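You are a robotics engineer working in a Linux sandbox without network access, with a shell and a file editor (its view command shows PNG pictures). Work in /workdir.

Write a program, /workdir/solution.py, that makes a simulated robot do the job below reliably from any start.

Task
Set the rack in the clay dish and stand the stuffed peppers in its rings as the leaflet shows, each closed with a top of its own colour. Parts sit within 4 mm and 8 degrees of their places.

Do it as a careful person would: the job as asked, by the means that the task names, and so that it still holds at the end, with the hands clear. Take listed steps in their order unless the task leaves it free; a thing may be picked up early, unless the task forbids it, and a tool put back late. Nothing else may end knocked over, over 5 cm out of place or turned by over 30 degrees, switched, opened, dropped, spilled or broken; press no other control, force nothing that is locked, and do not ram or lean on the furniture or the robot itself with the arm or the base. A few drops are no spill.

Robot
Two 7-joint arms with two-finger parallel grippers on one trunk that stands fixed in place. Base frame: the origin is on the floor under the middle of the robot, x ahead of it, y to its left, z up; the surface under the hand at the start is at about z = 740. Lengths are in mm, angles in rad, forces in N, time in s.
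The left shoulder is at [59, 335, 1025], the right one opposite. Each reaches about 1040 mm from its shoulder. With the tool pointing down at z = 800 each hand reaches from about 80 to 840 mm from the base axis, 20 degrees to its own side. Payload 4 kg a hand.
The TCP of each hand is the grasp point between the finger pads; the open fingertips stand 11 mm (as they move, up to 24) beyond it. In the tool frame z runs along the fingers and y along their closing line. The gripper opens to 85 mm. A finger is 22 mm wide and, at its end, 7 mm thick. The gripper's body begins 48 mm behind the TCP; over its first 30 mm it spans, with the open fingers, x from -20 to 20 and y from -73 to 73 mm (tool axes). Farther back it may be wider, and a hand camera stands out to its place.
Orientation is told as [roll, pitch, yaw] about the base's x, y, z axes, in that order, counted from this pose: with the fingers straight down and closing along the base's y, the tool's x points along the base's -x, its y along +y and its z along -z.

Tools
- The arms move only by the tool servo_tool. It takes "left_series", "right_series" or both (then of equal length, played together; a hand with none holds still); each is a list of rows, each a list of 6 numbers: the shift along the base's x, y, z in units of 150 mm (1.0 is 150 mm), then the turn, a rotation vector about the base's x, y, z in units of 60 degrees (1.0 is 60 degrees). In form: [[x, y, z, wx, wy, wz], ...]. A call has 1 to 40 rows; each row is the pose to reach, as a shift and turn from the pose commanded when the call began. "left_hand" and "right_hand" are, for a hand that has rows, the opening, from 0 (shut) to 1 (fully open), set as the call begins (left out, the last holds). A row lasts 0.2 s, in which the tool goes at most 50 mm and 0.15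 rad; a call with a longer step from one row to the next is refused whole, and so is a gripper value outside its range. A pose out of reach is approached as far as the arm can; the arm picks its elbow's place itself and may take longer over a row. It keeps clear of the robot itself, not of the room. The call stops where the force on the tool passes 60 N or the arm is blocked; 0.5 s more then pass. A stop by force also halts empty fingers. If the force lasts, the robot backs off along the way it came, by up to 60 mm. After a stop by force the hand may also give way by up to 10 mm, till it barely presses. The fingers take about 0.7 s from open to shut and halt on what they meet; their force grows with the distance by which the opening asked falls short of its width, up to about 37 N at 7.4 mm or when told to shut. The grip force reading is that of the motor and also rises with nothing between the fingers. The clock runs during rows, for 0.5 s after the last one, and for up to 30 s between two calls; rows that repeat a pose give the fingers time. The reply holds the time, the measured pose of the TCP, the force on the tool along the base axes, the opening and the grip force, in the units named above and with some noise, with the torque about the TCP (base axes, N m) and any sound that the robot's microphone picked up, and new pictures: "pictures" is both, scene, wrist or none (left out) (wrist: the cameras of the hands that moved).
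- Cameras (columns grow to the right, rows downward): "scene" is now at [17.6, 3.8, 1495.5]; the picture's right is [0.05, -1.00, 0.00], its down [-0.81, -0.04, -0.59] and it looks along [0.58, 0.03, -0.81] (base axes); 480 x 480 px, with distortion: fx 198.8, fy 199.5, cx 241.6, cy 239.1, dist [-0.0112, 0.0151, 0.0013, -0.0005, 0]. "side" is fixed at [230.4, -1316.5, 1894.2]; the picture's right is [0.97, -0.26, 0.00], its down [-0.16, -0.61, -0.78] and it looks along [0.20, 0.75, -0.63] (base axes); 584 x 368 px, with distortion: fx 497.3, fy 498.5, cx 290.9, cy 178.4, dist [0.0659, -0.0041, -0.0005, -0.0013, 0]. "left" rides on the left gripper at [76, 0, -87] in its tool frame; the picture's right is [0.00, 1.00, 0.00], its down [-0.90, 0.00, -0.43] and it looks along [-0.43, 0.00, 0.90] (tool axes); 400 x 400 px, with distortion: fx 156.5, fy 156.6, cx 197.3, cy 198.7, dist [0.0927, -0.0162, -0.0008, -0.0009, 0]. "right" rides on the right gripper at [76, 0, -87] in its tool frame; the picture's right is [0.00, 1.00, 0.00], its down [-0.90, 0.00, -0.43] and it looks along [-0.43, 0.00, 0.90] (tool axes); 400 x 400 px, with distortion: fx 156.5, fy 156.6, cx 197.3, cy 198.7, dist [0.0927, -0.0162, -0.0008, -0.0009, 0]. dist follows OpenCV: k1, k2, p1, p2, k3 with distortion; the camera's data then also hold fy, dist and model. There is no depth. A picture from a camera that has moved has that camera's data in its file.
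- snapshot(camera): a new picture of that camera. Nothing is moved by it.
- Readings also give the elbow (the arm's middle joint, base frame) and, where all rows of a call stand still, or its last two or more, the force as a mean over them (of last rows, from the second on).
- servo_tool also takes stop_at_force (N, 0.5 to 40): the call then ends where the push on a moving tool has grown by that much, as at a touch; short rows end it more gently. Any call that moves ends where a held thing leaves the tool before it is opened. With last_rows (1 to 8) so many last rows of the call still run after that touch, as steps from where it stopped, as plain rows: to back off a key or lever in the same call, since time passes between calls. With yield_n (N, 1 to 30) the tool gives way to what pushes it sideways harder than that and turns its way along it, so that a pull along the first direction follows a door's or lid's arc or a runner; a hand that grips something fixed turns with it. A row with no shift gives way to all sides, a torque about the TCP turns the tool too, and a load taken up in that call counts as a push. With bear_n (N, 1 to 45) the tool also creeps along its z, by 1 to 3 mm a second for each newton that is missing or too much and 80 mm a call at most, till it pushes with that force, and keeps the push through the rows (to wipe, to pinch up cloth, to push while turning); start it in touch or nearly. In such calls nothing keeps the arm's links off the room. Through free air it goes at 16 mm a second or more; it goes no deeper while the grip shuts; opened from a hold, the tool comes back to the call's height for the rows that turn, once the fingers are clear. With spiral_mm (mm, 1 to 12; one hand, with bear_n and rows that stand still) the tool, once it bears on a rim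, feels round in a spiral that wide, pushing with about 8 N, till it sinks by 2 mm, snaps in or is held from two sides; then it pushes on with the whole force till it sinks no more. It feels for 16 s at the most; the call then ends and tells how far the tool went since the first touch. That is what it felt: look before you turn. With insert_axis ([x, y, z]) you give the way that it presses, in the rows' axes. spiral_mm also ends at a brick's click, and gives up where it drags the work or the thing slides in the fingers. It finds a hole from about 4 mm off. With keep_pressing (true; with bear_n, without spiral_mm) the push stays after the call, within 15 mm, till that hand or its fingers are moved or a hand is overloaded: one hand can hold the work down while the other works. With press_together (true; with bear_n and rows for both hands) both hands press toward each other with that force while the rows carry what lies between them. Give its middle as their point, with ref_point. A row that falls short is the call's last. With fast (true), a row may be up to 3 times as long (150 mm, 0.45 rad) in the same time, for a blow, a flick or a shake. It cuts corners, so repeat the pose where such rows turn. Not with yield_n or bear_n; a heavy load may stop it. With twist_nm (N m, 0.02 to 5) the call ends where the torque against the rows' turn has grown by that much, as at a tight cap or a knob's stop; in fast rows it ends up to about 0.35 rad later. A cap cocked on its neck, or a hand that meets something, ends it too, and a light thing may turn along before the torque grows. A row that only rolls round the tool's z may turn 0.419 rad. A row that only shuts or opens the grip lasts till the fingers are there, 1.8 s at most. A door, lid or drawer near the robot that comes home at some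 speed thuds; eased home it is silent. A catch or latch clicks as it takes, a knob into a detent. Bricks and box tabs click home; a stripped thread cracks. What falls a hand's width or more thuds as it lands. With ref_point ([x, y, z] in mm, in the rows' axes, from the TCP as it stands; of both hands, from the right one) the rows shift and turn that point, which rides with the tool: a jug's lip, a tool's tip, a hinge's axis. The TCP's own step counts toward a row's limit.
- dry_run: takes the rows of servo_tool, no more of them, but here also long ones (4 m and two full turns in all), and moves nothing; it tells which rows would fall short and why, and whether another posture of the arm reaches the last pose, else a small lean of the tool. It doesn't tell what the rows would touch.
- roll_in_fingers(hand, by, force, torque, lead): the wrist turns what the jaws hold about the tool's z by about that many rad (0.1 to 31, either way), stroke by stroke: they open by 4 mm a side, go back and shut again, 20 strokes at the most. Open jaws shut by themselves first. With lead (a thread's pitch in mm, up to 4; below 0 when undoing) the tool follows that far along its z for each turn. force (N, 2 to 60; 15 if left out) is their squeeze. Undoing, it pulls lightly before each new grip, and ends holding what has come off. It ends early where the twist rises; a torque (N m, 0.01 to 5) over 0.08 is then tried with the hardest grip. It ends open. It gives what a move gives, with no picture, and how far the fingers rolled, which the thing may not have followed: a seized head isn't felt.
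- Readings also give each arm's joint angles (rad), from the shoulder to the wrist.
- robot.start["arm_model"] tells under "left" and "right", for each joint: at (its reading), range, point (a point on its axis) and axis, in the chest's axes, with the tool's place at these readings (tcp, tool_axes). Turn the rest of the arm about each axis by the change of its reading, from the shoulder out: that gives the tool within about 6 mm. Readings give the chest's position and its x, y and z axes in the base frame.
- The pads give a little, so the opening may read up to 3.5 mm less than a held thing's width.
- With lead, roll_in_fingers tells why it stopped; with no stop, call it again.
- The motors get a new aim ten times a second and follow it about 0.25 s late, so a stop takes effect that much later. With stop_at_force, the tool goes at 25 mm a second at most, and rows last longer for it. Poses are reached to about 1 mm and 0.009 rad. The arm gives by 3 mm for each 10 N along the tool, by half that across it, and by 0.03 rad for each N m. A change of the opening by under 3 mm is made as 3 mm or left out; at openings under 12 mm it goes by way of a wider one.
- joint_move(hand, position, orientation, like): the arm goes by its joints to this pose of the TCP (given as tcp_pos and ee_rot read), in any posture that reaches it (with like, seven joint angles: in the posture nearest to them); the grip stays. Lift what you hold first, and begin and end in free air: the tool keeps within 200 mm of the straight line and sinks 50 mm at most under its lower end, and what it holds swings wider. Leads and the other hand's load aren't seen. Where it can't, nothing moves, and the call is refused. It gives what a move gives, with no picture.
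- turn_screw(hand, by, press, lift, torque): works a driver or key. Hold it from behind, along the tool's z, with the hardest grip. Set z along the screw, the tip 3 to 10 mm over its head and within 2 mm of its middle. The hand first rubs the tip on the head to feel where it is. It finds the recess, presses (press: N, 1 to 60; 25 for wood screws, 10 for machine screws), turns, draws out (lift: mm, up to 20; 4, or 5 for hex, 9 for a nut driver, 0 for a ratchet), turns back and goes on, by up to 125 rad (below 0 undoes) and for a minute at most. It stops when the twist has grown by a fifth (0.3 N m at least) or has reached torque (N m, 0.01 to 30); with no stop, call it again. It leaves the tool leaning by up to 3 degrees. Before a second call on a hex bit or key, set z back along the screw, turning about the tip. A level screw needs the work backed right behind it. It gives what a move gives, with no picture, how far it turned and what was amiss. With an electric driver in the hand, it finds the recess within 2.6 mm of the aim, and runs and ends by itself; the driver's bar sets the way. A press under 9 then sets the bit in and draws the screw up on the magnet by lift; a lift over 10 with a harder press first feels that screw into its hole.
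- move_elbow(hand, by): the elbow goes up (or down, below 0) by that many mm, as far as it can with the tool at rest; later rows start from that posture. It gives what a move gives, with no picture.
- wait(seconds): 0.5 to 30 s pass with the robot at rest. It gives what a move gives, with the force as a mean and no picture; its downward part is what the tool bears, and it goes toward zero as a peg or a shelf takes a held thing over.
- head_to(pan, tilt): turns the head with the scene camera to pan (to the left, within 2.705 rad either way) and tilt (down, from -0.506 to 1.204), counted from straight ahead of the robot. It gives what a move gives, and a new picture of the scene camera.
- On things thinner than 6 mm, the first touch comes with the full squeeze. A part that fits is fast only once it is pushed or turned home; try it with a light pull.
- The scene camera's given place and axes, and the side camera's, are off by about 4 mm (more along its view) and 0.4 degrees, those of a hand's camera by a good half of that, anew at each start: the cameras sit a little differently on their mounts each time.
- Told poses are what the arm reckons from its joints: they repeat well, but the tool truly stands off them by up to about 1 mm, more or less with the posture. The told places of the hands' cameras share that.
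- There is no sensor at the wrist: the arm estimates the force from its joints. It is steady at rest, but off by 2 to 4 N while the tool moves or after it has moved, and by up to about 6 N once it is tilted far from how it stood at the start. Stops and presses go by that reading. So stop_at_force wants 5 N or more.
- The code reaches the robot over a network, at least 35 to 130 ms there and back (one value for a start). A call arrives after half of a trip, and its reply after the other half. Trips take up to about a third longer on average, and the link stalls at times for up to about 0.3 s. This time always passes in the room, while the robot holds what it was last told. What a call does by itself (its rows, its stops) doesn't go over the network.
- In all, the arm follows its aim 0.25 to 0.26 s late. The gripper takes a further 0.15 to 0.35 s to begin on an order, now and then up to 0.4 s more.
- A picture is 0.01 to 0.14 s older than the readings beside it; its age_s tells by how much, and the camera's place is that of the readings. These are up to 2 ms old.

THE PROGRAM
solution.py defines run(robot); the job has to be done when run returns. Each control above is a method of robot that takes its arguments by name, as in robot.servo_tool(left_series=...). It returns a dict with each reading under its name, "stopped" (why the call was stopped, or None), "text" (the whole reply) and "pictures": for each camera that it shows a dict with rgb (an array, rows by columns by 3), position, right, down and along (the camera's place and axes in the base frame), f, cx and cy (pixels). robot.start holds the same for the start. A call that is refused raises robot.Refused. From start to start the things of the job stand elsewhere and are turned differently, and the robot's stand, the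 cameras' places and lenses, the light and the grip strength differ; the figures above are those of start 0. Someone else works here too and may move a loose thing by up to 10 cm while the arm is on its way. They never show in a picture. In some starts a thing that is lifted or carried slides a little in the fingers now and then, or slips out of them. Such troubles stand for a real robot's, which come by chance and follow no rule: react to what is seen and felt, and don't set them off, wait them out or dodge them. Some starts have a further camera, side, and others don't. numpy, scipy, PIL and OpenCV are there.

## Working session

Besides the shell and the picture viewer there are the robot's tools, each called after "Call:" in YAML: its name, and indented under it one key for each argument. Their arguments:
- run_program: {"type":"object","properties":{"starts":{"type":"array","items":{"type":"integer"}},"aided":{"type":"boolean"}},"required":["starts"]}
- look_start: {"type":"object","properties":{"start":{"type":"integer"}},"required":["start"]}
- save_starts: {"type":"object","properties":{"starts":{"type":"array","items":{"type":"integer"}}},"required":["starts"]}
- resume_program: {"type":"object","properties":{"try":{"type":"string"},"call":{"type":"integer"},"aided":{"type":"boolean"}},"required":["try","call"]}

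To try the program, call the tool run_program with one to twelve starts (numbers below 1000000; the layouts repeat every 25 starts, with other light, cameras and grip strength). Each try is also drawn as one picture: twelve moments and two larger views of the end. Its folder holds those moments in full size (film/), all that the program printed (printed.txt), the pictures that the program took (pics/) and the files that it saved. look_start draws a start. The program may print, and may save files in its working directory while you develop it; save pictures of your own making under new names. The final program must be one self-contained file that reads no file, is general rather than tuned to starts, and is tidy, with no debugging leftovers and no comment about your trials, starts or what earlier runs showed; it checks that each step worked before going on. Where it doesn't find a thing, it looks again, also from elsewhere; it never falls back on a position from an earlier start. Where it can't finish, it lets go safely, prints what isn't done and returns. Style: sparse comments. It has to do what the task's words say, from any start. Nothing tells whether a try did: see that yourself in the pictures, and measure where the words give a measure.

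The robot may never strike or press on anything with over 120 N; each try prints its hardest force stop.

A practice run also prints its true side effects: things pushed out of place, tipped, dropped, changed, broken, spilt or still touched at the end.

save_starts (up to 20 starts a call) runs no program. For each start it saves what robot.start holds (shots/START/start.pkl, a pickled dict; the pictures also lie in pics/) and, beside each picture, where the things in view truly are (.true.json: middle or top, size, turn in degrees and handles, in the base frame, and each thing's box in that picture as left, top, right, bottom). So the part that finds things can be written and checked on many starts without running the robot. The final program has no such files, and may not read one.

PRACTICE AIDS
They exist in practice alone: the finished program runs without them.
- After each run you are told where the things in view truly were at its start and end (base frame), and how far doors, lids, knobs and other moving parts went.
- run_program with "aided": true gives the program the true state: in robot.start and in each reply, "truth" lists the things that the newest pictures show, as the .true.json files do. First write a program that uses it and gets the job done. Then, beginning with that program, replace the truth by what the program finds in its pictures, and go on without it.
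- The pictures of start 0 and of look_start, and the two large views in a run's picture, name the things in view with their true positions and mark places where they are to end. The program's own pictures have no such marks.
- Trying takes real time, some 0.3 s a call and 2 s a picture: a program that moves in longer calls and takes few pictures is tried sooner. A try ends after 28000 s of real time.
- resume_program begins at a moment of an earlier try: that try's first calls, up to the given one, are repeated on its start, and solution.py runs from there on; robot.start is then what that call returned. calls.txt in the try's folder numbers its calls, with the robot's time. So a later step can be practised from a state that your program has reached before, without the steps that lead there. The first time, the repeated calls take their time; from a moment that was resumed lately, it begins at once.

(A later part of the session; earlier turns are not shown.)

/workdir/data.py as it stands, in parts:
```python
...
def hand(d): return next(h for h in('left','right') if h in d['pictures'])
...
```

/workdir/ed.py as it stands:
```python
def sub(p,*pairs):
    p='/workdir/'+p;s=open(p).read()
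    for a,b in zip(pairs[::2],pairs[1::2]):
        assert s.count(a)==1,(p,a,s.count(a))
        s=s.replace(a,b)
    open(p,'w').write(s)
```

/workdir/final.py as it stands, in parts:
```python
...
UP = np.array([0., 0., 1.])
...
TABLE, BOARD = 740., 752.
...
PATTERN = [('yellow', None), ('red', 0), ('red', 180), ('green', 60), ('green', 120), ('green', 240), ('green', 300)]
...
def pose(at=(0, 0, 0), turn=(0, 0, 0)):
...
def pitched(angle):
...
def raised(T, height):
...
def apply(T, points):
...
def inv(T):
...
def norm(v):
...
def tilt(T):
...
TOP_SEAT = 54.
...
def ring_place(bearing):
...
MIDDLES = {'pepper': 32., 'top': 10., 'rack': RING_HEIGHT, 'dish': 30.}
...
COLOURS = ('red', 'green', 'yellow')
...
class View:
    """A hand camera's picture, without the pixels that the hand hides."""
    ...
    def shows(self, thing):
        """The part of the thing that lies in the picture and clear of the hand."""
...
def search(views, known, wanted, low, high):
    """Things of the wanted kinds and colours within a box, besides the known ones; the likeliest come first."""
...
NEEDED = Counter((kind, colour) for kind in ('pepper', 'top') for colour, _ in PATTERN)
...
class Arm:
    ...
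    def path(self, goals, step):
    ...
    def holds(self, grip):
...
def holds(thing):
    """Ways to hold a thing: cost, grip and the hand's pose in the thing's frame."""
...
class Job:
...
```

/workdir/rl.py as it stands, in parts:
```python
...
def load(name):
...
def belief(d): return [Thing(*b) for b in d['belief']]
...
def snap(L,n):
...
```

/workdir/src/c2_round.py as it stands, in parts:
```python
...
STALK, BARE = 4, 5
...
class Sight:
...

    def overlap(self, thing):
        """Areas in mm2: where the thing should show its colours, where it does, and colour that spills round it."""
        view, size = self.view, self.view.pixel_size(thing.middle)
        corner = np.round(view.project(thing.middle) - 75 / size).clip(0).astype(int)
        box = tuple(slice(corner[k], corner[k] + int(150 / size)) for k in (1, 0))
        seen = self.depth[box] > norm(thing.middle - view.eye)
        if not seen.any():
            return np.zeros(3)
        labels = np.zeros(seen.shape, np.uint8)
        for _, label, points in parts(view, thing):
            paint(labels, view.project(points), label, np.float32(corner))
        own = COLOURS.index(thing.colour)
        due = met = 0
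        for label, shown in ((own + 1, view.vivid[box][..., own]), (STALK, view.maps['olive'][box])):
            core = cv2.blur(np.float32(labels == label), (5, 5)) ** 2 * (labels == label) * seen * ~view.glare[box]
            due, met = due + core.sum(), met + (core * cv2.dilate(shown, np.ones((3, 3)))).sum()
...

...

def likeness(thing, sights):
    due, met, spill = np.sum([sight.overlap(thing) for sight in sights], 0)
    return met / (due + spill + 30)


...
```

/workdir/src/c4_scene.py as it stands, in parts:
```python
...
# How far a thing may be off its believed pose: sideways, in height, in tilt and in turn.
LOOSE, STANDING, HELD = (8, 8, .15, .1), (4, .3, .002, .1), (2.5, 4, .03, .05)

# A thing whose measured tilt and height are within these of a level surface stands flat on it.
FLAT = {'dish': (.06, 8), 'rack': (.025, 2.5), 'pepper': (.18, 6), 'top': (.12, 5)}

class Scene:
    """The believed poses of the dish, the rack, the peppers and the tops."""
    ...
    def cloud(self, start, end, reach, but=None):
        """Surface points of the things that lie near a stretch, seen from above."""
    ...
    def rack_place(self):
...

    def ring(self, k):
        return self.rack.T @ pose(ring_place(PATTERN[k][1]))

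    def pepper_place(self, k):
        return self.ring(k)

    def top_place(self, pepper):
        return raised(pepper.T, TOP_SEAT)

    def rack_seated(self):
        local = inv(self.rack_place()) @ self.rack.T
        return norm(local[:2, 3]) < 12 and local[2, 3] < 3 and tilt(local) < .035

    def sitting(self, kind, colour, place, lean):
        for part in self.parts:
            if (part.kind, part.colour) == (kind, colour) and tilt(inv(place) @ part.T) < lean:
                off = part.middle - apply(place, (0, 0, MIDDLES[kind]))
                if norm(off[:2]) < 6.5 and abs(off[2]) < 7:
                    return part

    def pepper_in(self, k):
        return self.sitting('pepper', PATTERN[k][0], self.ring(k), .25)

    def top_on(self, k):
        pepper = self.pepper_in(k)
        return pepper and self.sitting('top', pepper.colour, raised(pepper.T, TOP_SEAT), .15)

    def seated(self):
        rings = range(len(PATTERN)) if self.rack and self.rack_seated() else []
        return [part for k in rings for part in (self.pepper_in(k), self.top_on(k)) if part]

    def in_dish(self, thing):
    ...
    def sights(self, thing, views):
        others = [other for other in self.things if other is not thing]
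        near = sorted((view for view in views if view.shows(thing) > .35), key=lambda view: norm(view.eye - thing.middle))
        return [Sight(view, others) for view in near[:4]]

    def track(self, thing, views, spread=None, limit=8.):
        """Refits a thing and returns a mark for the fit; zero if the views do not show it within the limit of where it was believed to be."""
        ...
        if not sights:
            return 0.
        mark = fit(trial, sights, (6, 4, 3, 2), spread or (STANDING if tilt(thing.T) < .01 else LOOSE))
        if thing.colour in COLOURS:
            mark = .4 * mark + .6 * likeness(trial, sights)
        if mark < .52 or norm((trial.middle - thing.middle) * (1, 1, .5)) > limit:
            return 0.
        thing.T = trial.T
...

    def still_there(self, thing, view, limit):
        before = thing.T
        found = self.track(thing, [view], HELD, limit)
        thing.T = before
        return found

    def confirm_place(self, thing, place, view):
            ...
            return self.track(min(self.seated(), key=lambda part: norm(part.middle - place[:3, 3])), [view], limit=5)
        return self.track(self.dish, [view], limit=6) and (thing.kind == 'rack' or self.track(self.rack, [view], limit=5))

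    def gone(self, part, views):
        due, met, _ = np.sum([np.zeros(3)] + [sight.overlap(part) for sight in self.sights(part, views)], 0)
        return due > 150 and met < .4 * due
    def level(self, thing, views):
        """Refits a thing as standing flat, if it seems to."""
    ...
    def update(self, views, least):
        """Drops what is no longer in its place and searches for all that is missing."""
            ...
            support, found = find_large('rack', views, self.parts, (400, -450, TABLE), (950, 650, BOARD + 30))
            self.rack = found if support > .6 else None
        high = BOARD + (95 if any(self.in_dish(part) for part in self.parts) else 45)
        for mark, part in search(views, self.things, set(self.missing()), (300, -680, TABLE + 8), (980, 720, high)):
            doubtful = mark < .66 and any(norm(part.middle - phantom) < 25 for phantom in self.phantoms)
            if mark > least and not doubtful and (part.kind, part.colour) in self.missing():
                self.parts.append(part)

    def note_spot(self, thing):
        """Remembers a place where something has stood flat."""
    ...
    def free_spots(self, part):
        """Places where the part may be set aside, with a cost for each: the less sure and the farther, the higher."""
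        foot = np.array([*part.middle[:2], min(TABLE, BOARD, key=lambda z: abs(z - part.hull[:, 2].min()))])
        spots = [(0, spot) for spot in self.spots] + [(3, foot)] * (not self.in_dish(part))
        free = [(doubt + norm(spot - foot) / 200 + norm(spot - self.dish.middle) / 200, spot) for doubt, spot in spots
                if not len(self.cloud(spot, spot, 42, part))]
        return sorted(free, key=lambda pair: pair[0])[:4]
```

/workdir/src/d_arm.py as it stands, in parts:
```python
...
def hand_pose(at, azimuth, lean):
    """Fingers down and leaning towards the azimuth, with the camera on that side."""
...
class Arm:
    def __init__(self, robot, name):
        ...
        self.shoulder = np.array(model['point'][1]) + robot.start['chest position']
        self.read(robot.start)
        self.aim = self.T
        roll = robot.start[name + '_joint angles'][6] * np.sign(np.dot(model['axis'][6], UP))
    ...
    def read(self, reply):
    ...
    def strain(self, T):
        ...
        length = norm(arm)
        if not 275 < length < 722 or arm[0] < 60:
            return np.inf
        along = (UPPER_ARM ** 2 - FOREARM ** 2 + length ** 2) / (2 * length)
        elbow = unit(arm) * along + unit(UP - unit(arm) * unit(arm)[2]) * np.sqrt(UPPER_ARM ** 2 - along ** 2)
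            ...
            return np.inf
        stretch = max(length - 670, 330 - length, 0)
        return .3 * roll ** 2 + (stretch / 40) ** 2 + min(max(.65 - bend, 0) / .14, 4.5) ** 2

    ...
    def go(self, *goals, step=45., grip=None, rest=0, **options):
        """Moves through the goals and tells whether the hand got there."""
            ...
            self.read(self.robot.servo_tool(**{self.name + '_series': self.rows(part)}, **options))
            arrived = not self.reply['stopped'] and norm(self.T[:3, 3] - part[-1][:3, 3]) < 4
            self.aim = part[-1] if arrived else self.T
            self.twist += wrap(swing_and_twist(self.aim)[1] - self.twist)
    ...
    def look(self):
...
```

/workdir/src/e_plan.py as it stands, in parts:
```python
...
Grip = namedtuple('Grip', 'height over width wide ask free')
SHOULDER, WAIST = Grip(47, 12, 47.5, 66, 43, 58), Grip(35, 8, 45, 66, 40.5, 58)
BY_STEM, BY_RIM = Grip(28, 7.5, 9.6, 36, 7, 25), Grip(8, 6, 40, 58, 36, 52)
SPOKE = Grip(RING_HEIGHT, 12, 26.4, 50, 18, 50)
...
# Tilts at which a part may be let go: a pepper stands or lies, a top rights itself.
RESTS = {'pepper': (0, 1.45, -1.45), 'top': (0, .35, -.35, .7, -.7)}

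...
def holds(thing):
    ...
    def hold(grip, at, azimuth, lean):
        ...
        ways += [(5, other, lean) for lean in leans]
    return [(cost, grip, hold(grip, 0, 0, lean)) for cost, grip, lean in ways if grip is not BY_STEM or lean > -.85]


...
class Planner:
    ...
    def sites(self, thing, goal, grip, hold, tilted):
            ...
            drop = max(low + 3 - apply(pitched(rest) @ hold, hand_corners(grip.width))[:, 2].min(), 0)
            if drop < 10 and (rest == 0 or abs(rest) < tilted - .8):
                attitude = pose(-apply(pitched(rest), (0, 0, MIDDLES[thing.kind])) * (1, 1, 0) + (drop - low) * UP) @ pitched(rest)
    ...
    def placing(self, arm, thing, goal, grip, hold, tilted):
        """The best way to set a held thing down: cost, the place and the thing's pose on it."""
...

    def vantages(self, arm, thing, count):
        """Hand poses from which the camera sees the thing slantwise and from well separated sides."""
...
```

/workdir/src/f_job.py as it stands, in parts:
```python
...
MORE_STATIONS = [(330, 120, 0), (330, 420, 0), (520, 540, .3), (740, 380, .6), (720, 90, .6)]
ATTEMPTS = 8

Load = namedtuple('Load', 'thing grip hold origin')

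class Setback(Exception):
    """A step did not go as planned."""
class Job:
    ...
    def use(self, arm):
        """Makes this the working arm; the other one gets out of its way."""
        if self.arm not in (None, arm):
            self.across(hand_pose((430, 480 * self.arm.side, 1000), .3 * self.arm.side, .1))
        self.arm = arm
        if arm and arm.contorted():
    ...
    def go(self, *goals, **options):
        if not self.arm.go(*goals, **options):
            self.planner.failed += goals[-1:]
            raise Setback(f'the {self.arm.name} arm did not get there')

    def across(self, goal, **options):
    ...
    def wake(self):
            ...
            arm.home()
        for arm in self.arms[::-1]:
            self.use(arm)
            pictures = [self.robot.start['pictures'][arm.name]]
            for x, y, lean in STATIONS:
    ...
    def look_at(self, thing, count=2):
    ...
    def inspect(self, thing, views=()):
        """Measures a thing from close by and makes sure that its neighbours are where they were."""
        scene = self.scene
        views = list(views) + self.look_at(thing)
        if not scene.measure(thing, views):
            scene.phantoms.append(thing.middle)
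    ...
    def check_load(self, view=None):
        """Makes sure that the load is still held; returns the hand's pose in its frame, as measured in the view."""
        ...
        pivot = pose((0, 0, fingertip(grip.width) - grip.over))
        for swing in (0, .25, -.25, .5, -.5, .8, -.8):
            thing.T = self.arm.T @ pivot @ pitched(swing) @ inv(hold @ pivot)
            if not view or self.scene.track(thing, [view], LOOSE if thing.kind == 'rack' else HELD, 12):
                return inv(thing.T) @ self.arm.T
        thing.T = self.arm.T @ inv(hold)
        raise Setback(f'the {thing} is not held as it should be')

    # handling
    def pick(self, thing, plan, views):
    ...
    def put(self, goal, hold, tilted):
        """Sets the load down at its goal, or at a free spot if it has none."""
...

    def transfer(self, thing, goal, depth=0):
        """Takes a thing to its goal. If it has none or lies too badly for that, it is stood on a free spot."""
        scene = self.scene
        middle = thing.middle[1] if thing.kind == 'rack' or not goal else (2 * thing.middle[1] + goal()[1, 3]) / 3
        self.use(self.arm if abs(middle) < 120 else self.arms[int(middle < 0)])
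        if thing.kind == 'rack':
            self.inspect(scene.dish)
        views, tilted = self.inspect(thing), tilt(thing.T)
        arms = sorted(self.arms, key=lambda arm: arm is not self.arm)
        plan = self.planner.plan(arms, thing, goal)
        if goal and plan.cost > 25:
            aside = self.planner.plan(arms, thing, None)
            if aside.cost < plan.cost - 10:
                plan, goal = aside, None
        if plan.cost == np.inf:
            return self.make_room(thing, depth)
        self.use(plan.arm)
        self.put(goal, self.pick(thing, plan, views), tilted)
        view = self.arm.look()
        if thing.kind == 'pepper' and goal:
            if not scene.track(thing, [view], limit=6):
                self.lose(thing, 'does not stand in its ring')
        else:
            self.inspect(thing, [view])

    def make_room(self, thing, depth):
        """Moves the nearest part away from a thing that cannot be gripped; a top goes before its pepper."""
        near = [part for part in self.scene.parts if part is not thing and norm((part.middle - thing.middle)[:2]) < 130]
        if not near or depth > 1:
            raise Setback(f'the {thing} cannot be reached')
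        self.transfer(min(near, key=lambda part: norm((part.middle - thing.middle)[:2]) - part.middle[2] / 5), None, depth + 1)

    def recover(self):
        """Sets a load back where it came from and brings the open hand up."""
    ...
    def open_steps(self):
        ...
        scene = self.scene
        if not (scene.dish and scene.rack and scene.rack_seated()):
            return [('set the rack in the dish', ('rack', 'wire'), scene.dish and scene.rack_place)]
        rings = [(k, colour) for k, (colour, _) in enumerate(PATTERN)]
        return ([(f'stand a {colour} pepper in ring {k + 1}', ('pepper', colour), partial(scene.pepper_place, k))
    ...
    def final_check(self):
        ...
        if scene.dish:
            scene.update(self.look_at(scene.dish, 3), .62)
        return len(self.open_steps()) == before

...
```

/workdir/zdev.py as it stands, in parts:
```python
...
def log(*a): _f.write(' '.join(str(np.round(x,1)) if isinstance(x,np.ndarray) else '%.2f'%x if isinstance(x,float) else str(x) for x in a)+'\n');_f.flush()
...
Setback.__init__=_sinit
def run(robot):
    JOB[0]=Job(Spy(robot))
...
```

```bash
cd /workdir && cat > /tmp/e1.py <<'E'
from ed import sub
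sub('src/c2_round.py',
'''    def overlap(self, thing):
        """Areas in mm2: where the thing should show its colours, where it does, and colour that spills round it."""''',
'''    def overlap(self, thing, any_shade):
        """Areas in mm2: where the thing should show its colours, where it does, and colour that spills round it."""''',
'''        for label, shown in ((own + 1, view.vivid[box][..., own]), (STALK, view.maps['olive'][box])):''',
'''        skin = view.maps[thing.colour][box] if any_shade else view.vivid[box][..., own]
        for label, shown in ((own + 1, skin), (STALK, view.maps['olive'][box])):''',
'''def likeness(thing, sights):
    due, met, spill = np.sum([sight.overlap(thing) for sight in sights], 0)''',
'''def likeness(thing, sights, any_shade=False):
    due, met, spill = np.sum([sight.overlap(thing, any_shade) for sight in sights], 0)''')

sub('src/c4_scene.py',
'(8, 8, .15, .1), (4, .3, .002, .1), (2.5','(8, 8, .15, .1), (4, .01, 1e-4, .1), (2.5',
"'rack': (.025, 2.5)","'rack': (.03, 3)",
'''    def ring(self, k):
        return self.rack.T @ pose(ring_place(PATTERN[k][1]))

    def pepper_place(self, k):
        return self.ring(k)

    def top_place(self, pepper):
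        return raised(pepper.T, TOP_SEAT)

    def rack_seated(self):
        local = inv(self.rack_place()) @ self.rack.T
        return norm(local[:2, 3]) < 12 and local[2, 3] < 3 and tilt(local) < .035

    def sitting(self, kind, colour, place, lean):
        for part in self.parts:
            if (part.kind, part.colour) == (kind, colour) and tilt(inv(place) @ part.T) < lean:
                off = part.middle - apply(place, (0, 0, MIDDLES[kind]))
                if norm(off[:2]) < 6.5 and abs(off[2]) < 7:
                    return part

    def pepper_in(self, k):
        return self.sitting('pepper', PATTERN[k][0], self.ring(k), .25)

    def top_on(self, k):
        pepper = self.pepper_in(k)
        return pepper and self.sitting('top', pepper.colour, raised(pepper.T, TOP_SEAT), .15)

    def seated(self):
        rings = range(len(PATTERN)) if self.rack and self.rack_seated() else []
''',
'''    def pepper_place(self, k):
        return self.rack.T @ pose(ring_place(PATTERN[k][1]))

    def top_place(self, pepper):
        return raised(pepper.T, TOP_SEAT)

    def rack_seated(self, within=12.):
        return bool(self.dish and self.rack) and self.sits(self.rack, self.rack_place(), within)

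    def sits(self, thing, place, within):
        """A top is judged as measured; the others count only once they have been found to stand flat."""
        off = thing.middle - apply(place, (0, 0, MIDDLES[thing.kind]))
        lean, height = (.15, 5) if thing.kind == 'top' else (.005, 2)
        return norm(off[:2]) < within and np.hypot(tilt(thing.T) / lean, off[2] / height) < 1

    def sitting(self, kind, colour, place):
        return next((part for part in self.parts if (part.kind, part.colour) == (kind, colour) and self.sits(part, place, 6.5)), None)

    def pepper_in(self, k):
        return self.sitting('pepper', PATTERN[k][0], self.pepper_place(k))

    def top_on(self, k):
        pepper = self.pepper_in(k)
        return pepper and self.sitting('top', pepper.colour, self.top_place(pepper))

    def seated(self):
        rings = range(len(PATTERN)) if self.rack_seated() else []
''',
'''        near = sorted((view for view in views if view.shows(thing) > .35), key''',
'''        least = .35 if thing.colour in COLOURS else .15
        near = sorted((view for view in views if view.shows(thing) > least), key''',
'''(STANDING if tilt(thing.T) < .01 else LOOSE))''','''(STANDING if tilt(thing.T) < .005 else LOOSE))''',
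'''likeness(trial, sights)
        if mark < .52 or''','''likeness(trial, sights, any_shade=True)
        if mark < (.42 if len(sights) == 1 else .52) or''',
'''    def still_there(self, thing, view, limit):
        before = thing.T
        found = self.track(thing, [view], HELD, limit)
        thing.T = before
        return found
''','''    def still_there(self, thing, view, limit):
        before = thing.T
        found = self.track(thing, [view], STANDING if thing is self.dish else HELD, limit)
        thing.T = before
        return found
''',
'''        return self.track(self.dish, [view], limit=6) and (''','''        return self.still_there(self.dish, view, 6) and (''',
'''[sight.overlap(part) for''','''[sight.overlap(part, True) for''',
'''            self.rack = found if support > .6 else None
''','''            self.rack = found if support > .6 else None
        if self.rack:
            self.level(self.rack, views)
''',
'''                self.parts.append(part)
''','''                self.parts.append(part)
                self.level(part, views)
''',
'''        free = [(doubt + norm(spot - foot) / 200 + norm(spot - self.dish.middle) / 200, spot) for doubt, spot in spots
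                if not len(self.cloud(spot, spot, 42, part))]
        return sorted(free, key=lambda pair: pair[0])[:4]''',
'''        costs = []
        for doubt, spot in spots:
            room = norm((self.cloud(spot, spot, 80, part) - spot)[:, :2]).min(initial=80)
            if room > 42:
                costs.append((doubt + (80 - room) / 12 + norm(spot - foot) / 400 + norm(spot - self.dish.middle) / 200, spot))
        return sorted(costs, key=lambda pair: pair[0])[:4]''',
"with a cost for each: the less sure and the farther, the higher.","with a cost that grows with doubt, crowding and distance.")

sub('src/d_arm.py',
'''        self.read(robot.start)
''','''        self.parked = hand_pose((400, 560 * self.side, 1000), .4 * self.side, .1)
        self.read(robot.start)
''',
'''        if not 275 < length < 722 or arm[0] < 60:
            return np.inf
''','''        other = self.parked[:2, 3] * (1, -1)
        if not 275 < length < 722 or arm[0] < 60 or min(norm(T[:2, 3] - other), norm((arm + self.shoulder)[:2] - other)) < 290:
            return np.inf
''',
'''        stretch = max(length - 670, 330 - length, 0)
        return .3 * roll ** 2 + (stretch / 40) ** 2 + min''','''        stretch, crossing = max(length - 670, 330 - length, 0), max(-self.side * T[1, 3] - 120, 0)
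        return .3 * roll ** 2 + (stretch / 40) ** 2 + (crossing / 90) ** 2 + min''',
'''            arrived = not self.reply['stopped'] and norm(self.T[:3, 3] - part[-1][:3, 3]) < 4
''','''            short = 'out of reach' in self.reply['text'] or norm(self.T[:3, 3] - part[-1][:3, 3]) > 12
            arrived = not (short or self.reply['stopped'])
            if short and not self.reply['stopped']:
                self.read(self.robot.wait(seconds=1))
''')

sub('src/e_plan.py',
'''SHOULDER, WAIST = Grip(47, 12, 47.5, 66, 43, 58), Grip(35, 8, 45, 66, 40.5, 58)
''','''SHOULDER, WAIST, ENDS = Grip(47, 12, 47.5, 66, 43, 58), Grip(35, 8, 45, 66, 40.5, 58), Grip(30, 16, 60, 76, 55.5, 72)
''',
'''    return [(cost, grip, hold(grip, 0, 0, lean)) for cost, grip, lean in ways if grip is not BY_STEM or lean > -.85]
''','''    found = [(cost, grip, hold(grip, 0, 0, lean)) for cost, grip, lean in ways if grip is not BY_STEM or lean > -.85]
    if thing.kind == 'pepper' and tilt(thing.T) > 1:
        across = pose(ENDS.height * UP) @ pitched(-np.pi / 2) @ pose(-ENDS.height * UP)
        found += [(8, ENDS, across @ hold(ENDS, 0, side, 0)) for side in (-np.pi / 2, np.pi / 2)]
    return found
''',
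'''(rest == 0 or abs(rest) < tilted - .8):''','''(rest == 0 or abs(rest) < tilted - .8 or grip is ENDS):''')

sub('src/f_job.py',
'''            self.across(hand_pose((430, 480 * self.arm.side, 1000), .3 * self.arm.side, .1))
''','''            self.across(self.arm.parked)
''',
'''        if not self.arm.go(*goals, **options):
            self.planner''','''        if not self.arm.go(*goals, **options):
            if self.load:
                self.check_load()
            self.planner''',
'''        for arm in self.arms[::-1]:
            self.use(arm)
            pictures''','''        self.use(self.arms[0])
        for arm in self.arms[::-1]:
            self.use(arm)
            pictures''',
'''        views = list(views) + self.look_at(thing)
''','''        views = list(views) + self.look_at(thing, 3 if thing is scene.dish else 2)
''',
'''        for swing in (0, .25, -.25, .5, -.5, .8, -.8):
            thing.T = self.arm.T @ pivot @ pitched(swing) @ inv(hold @ pivot)
            if not view or self.scene.track(thing, [view], LOOSE if thing.kind == 'rack' else HELD, 12):
                return inv(thing.T) @ self.arm.T
        thing.T = self.arm.T @ inv(hold)
        raise Setback(f'the {thing} is not held as it should be')
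''','''        best = (0., self.arm.T @ inv(hold))
        for swing in (0, .25, -.25, .5, -.5, .8, -.8) if view else ():
            if best[0] < .72:
                thing.T = self.arm.T @ pivot @ pitched(swing) @ inv(hold @ pivot)
                mark = self.scene.track(thing, [view], LOOSE if thing.kind == 'rack' else HELD, 12) - .1 * abs(swing)
                best = max(best, (mark, thing.T), key=lambda pair: pair[0])
        thing.T = best[1]
        if view and not best[0]:
            raise Setback(f'the {thing} is not held as it should be')
        return inv(thing.T) @ self.arm.T
''')
s=open('/workdir/src/f_job.py').read()
a=s.index('    def transfer(');b=s.index('    def recover(')
s=s[:a]+'''    def transfer(self, thing, goal, depth=0):
        """Takes a thing to its goal. If it has none or lies too badly for that, it is set on a free spot."""
        scene = self.scene
        middle = thing.middle[1] if thing.kind == 'rack' or not goal else (2 * thing.middle[1] + goal()[1, 3]) / 3
        self.use(self.arm if abs(middle) < 120 else self.arms[int(middle < 0)])
        if thing.kind == 'rack':
            self.inspect(scene.dish)
        views, tilted = self.inspect(thing), tilt(thing.T)
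        if not depth and (thing in scene.seated() or thing is scene.rack and scene.rack_seated(CENTRED)):
            return
        arms = sorted(self.arms, key=lambda arm: arm is not self.arm)
        plan = self.planner.plan(arms, thing, goal)
        if goal and plan.cost > 25:
            aside = self.planner.plan(arms, thing, None)
            if aside.cost < plan.cost - 10:
                plan, goal = aside, None
        if plan.cost == np.inf:
            obstacle = self.planner.obstacle(arms, thing) if depth < 4 else None
            if not obstacle:
                raise Setback(f'the {thing} cannot be reached')
            self.transfer(obstacle, None, depth + 1)
            return self.transfer(thing, goal, depth + 1)
        self.use(plan.arm)
        self.put(goal, self.pick(thing, plan, views), tilted)
        view = self.arm.look()
        if not (thing.kind == 'pepper' and goal and scene.track(thing, [view], limit=5) > .6):
            views = self.inspect(thing, [view])
            if thing.kind == 'rack':
                scene.track(scene.dish, views)

'''+s[b:]
s=s.replace('''ATTEMPTS = 8
''','''ATTEMPTS = 8
CENTRED = 2.4
''').replace('''        if not (scene.dish and scene.rack and scene.rack_seated()):
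            return [('set the rack in the dish', ('rack', 'wire'), scene.dish and scene.rack_place)]
''','''        name = 'set the rack in the dish'
        if not scene.rack_seated(CENTRED if self.attempts[name] < 3 and not scene.seated() else 12):
            return [(name, ('rack', 'wire'), scene.dish and scene.rack_place)]
''').replace('''            scene.update(self.look_at(scene.dish, 3), .62)
''','''            views = self.look_at(scene.dish, 4)
            scene.update(views, .62)
            for top in [part for part in scene.seated() if part.kind == 'top']:
                if not (scene.track(top, views, LOOSE) and top in scene.seated()):
                    self.inspect(top)
''')
open('/workdir/src/f_job.py','w').write(s)
sub('src/e_plan.py','''    def vantages(''','''    def obstacle(self, arms, thing):
        """The part that is best moved to get at a thing, if any would help; a top goes before its pepper."""
        scene, parts = self.scene, self.scene.parts

        def stack(part):
            """The part and what lies on it, from the top down."""
            return sorted((other for other in parts if other is not thing and norm((other.middle - part.middle)[:2]) < 25
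                           and other.middle[2] >= part.middle[2]), key=lambda other: -other.middle[2])

        near = sorted((part for part in parts if part is not thing and norm((part.middle - thing.middle)[:2]) < 100),
                      key=lambda part: norm((part.middle - thing.middle)[:2]))
        options = [(np.inf, None)]
        for group in [stack(part) for part in near] + [[other for part in near for other in stack(part)]] * bool(near):
            scene.parts = [part for part in parts if part not in group]
            options.append((self.plan(arms, thing, None).cost + 4 * len(group), group[0]))
        scene.parts = parts
        return min(options, key=lambda option: option[0])[1]

    def vantages(''')
E
python - < /tmp/e1.py && ./mk.sh && sed -n '/def put/,/def let_go/p' src/f_job.py | head -5
```

```text
1470 solution.py
    def put(self, goal, hold, tilted):
        """Sets the load down at its goal, or at a free spot if it has none."""
        arm, scene, (thing, grip, _, _) = self.arm, self.scene, self.load
        cost, place, local = self.planner.placing(arm, thing, goal, grip, hold, tilted)
        if cost == np.inf:
```

```bash
cd /workdir && cat > /tmp/e2.py <<'E'
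from ed import sub
sub('src/f_job.py','''        self.use(self.arms[0])
        for arm in self.arms[::-1]:''','''        for arm in self.arms[::-1]:''',
'return self.transfer(thing, goal, depth + 1)','return self.transfer(thing, None, depth + 1)')
sub('src/e_plan.py','Grip(30, 16, 60, 76, 55.5, 72)','Grip(30, 17.5, 60, 78, 55.5, 74)',
'''        across = pose(ENDS.height * UP) @ pitched(-np.pi / 2) @ pose(-ENDS.height * UP)''','''        across = pose(ENDS.height * UP) @ pitched(-LYING) @ pose(-ENDS.height * UP)''',
"RESTS = {'pepper': (0, 1.45, -1.45),","LYING = 1.45\nRESTS = {'pepper': (0, LYING, -LYING),")
E
python - < /tmp/e2.py
cat > rl2.py <<'E'
from rl import *
for _f in sorted(glob.glob('/workdir/src/[d-f]*.py')): exec(compile(open(_f).read(),_f,'exec'))
class Fake:
    def __init__(s,st): s.start=st
def setup(L,n):
    arms=[Arm(Fake(L[0]),h) for h in('left','right')];sc=Scene();B=belief(snap(L,n))
    sc.dish=next(b for b in B if b.kind=='dish');sc.rack=next((b for b in B if b.kind=='rack'),None);sc.parts=[b for b in B if b.colour in COLOURS]
    for b in belief(snap(L,30))[1:]: sc.note_spot(b)
    return arms,sc,Planner(sc)
def show(p): return (round(p.cost,1),p.arm and p.arm.name,p.grip and p.grip.height)
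E
cat > /tmp/v11.py <<'E'
from rl2 import *
L=load('014_start2')
for n in (248,734):
    arms,sc,pl=setup(L,n)
    for t in sc.parts:
        if t.kind=='pepper' and tilt(t.T)>1:
            t0=time.time();p=pl.plan(arms,t,None);print(n,t,show(p),time.time()-t0)
            if p.arm:
                T=t.T@p.spin@p.hold;print(T.round(2));c,place,loc=pl.placing(p.arm,t,None,p.grip,p.hold,tilt(t.T));print(c,(place@loc).round(2))
            else: print(pl.obstacle(arms,t),time.time()-t0)
E
python - < /tmp/v11.py
```

```text
248 green pepper (np.float64(28.7), 'right', 30) 0.2870955467224121
[[  0.17   0.97   0.16 728.8 ]
 [  0.75  -0.23   0.62 -82.88]
 [  0.64   0.02  -0.77 777.69]
 [  0.     0.     0.     1.  ]]
14.430490974915758 [[  -0.03   -0.97   -0.26  652.58]
 [   0.12   -0.26    0.96 -241.55]
 [  -0.99    0.      0.12  770.02]
 [   0.      0.      0.      1.  ]]
734 green pepper (np.float64(26.0), 'right', 30) 0.25861144065856934
[[  0.15   0.99   0.04 729.63]
 [  0.98  -0.15   0.12 -82.03]
 [  0.12   0.02  -0.99 778.36]
 [  0.     0.     0.     1.  ]]
14.616233295280225 [[  -0.03   -0.97   -0.26  712.7 ]
 [   0.12   -0.26    0.96 -270.89]
 [  -0.99    0.      0.12  770.02]
 [   0.      0.      0.      1.  ]]
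734 red pepper (inf, None, None) 0.21522879600524902
green pepper 0.8693976402282715
```

```bash
cd /workdir && cat > /tmp/e3.py <<'E'
from ed import sub
sub('zdev.py','def run(robot):','''DROP=0.
_ac=Job.across;RNG=[None];DONE=[None]
def _across(s,goal,**k):
    if DROP and s.load and s.load is not DONE[0] and s.arm.holds(s.load.grip):
        DONE[0]=s.load;rng=RNG[0];th=s.load.thing
        if rng.random()<(DROP*1.5 if th.kind=='rack' else DROP) and len(RNG)<7:
            RNG.append(1);P=s.arm.path([raised(goal,max(s.arm.aim[2,3]-goal[2,3],0))],45);i=int(min(rng.random()*1.25,.999)*len(P))
            _ac(s,P[i]);log(f'[{s.robot.n}] ### TEST DROP',th,s.arm.T[:3,3])
            s.arm.go(P[min(i+2,len(P)-1)],grip=s.load.grip.free,rest=2);s.arm.go(grip=s.load.grip.ask,rest=3);s.check_load()
    return _ac(s,goal,**k)
Job.across=_across
def run(robot):
    RNG[0]=np.random.default_rng(int(abs(np.sum(robot.start['left_tcp_pos'])+np.sum(robot.start['pictures']['left']['position']))*1000))''')
E
python - < /tmp/e3.py
cat > mk.sh <<'E'
#!/bin/bash
cd /workdir; cat src/[a-f]*.py > final.py
if [ "$1" = final ]; then cp final.py solution.py; else cat final.py zdev.py | sed "s/^DROP=0\./DROP=${1:-0.}/" > solution.py; fi; python -m py_compile solution.py; wc -l solution.py
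E
./mk.sh
cat > /tmp/v12.py <<'E'
from rl2 import *
for r in ('014_start3','014_start9','014_start5','014_start2','014_start10','014_start7'):
    L=load(r);ns=[n for n,d in L.items() if d['tag']=='snapshot'];F={}
    for n in ns[6:]: F.setdefault(hand(L[n]),L[n]['fix'])
    V=[View(L[n]['pictures'][hand(L[n])],F.get(hand(L[n]),np.eye(4)),85) for n in ns[:6]];B=belief(L[ns[6]])
    f=search(V,B,set(NEEDED),(300,-680,TABLE+8),(980,720,BOARD+95))
    print(r,[(round(float(m),2),str(t),t.middle.round().tolist()) for m,t in f])
E
python - < /tmp/v12.py
```

```text
1482 solution.py
014_start3 [(0.54, 'red top', [900.0, 182.0, 794.0]), (0.53, 'red top', [910.0, 214.0, 793.0]), (0.52, 'green pepper', [769.0, -510.0, 749.0])]
014_start9 [(0.57, 'red top', [908.0, 211.0, 790.0]), (0.51, 'red top', [898.0, 162.0, 776.0])]
014_start5 [(0.58, 'red top', [970.0, 139.0, 792.0]), (0.55, 'red top', [968.0, 166.0, 790.0])]
014_start2 [(0.54, 'red top', [916.0, 221.0, 793.0]), (0.54, 'red top', [908.0, 172.0, 796.0]), (0.52, 'green top', [755.0, -518.0, 763.0]), (0.52, 'yellow top', [917.0, 193.0, 786.0]), (0.51, 'green top', [788.0, -515.0, 756.0])]
014_start10 [(0.55, 'red top', [904.0, 25.0, 794.0]), (0.51, 'green top', [742.0, -588.0, 751.0]), (0.51, 'red top', [888.0, -13.0, 797.0]), (0.51, 'red pepper', [763.0, -507.0, 757.0])]
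014_start7 [(0.6, 'red top', [911.0, 185.0, 791.0]), (0.5, 'red top', [897.0, 156.0, 797.0])]
```

```bash
cd /workdir && python - <<'E'
from ed import sub
sub('src/c4_scene.py','likeness(trial, sights, any_shade=True)','likeness(trial, sights, any_shade=len(sights) == 1)')
E
./mk.sh
```

```text
1482 solution.py
```

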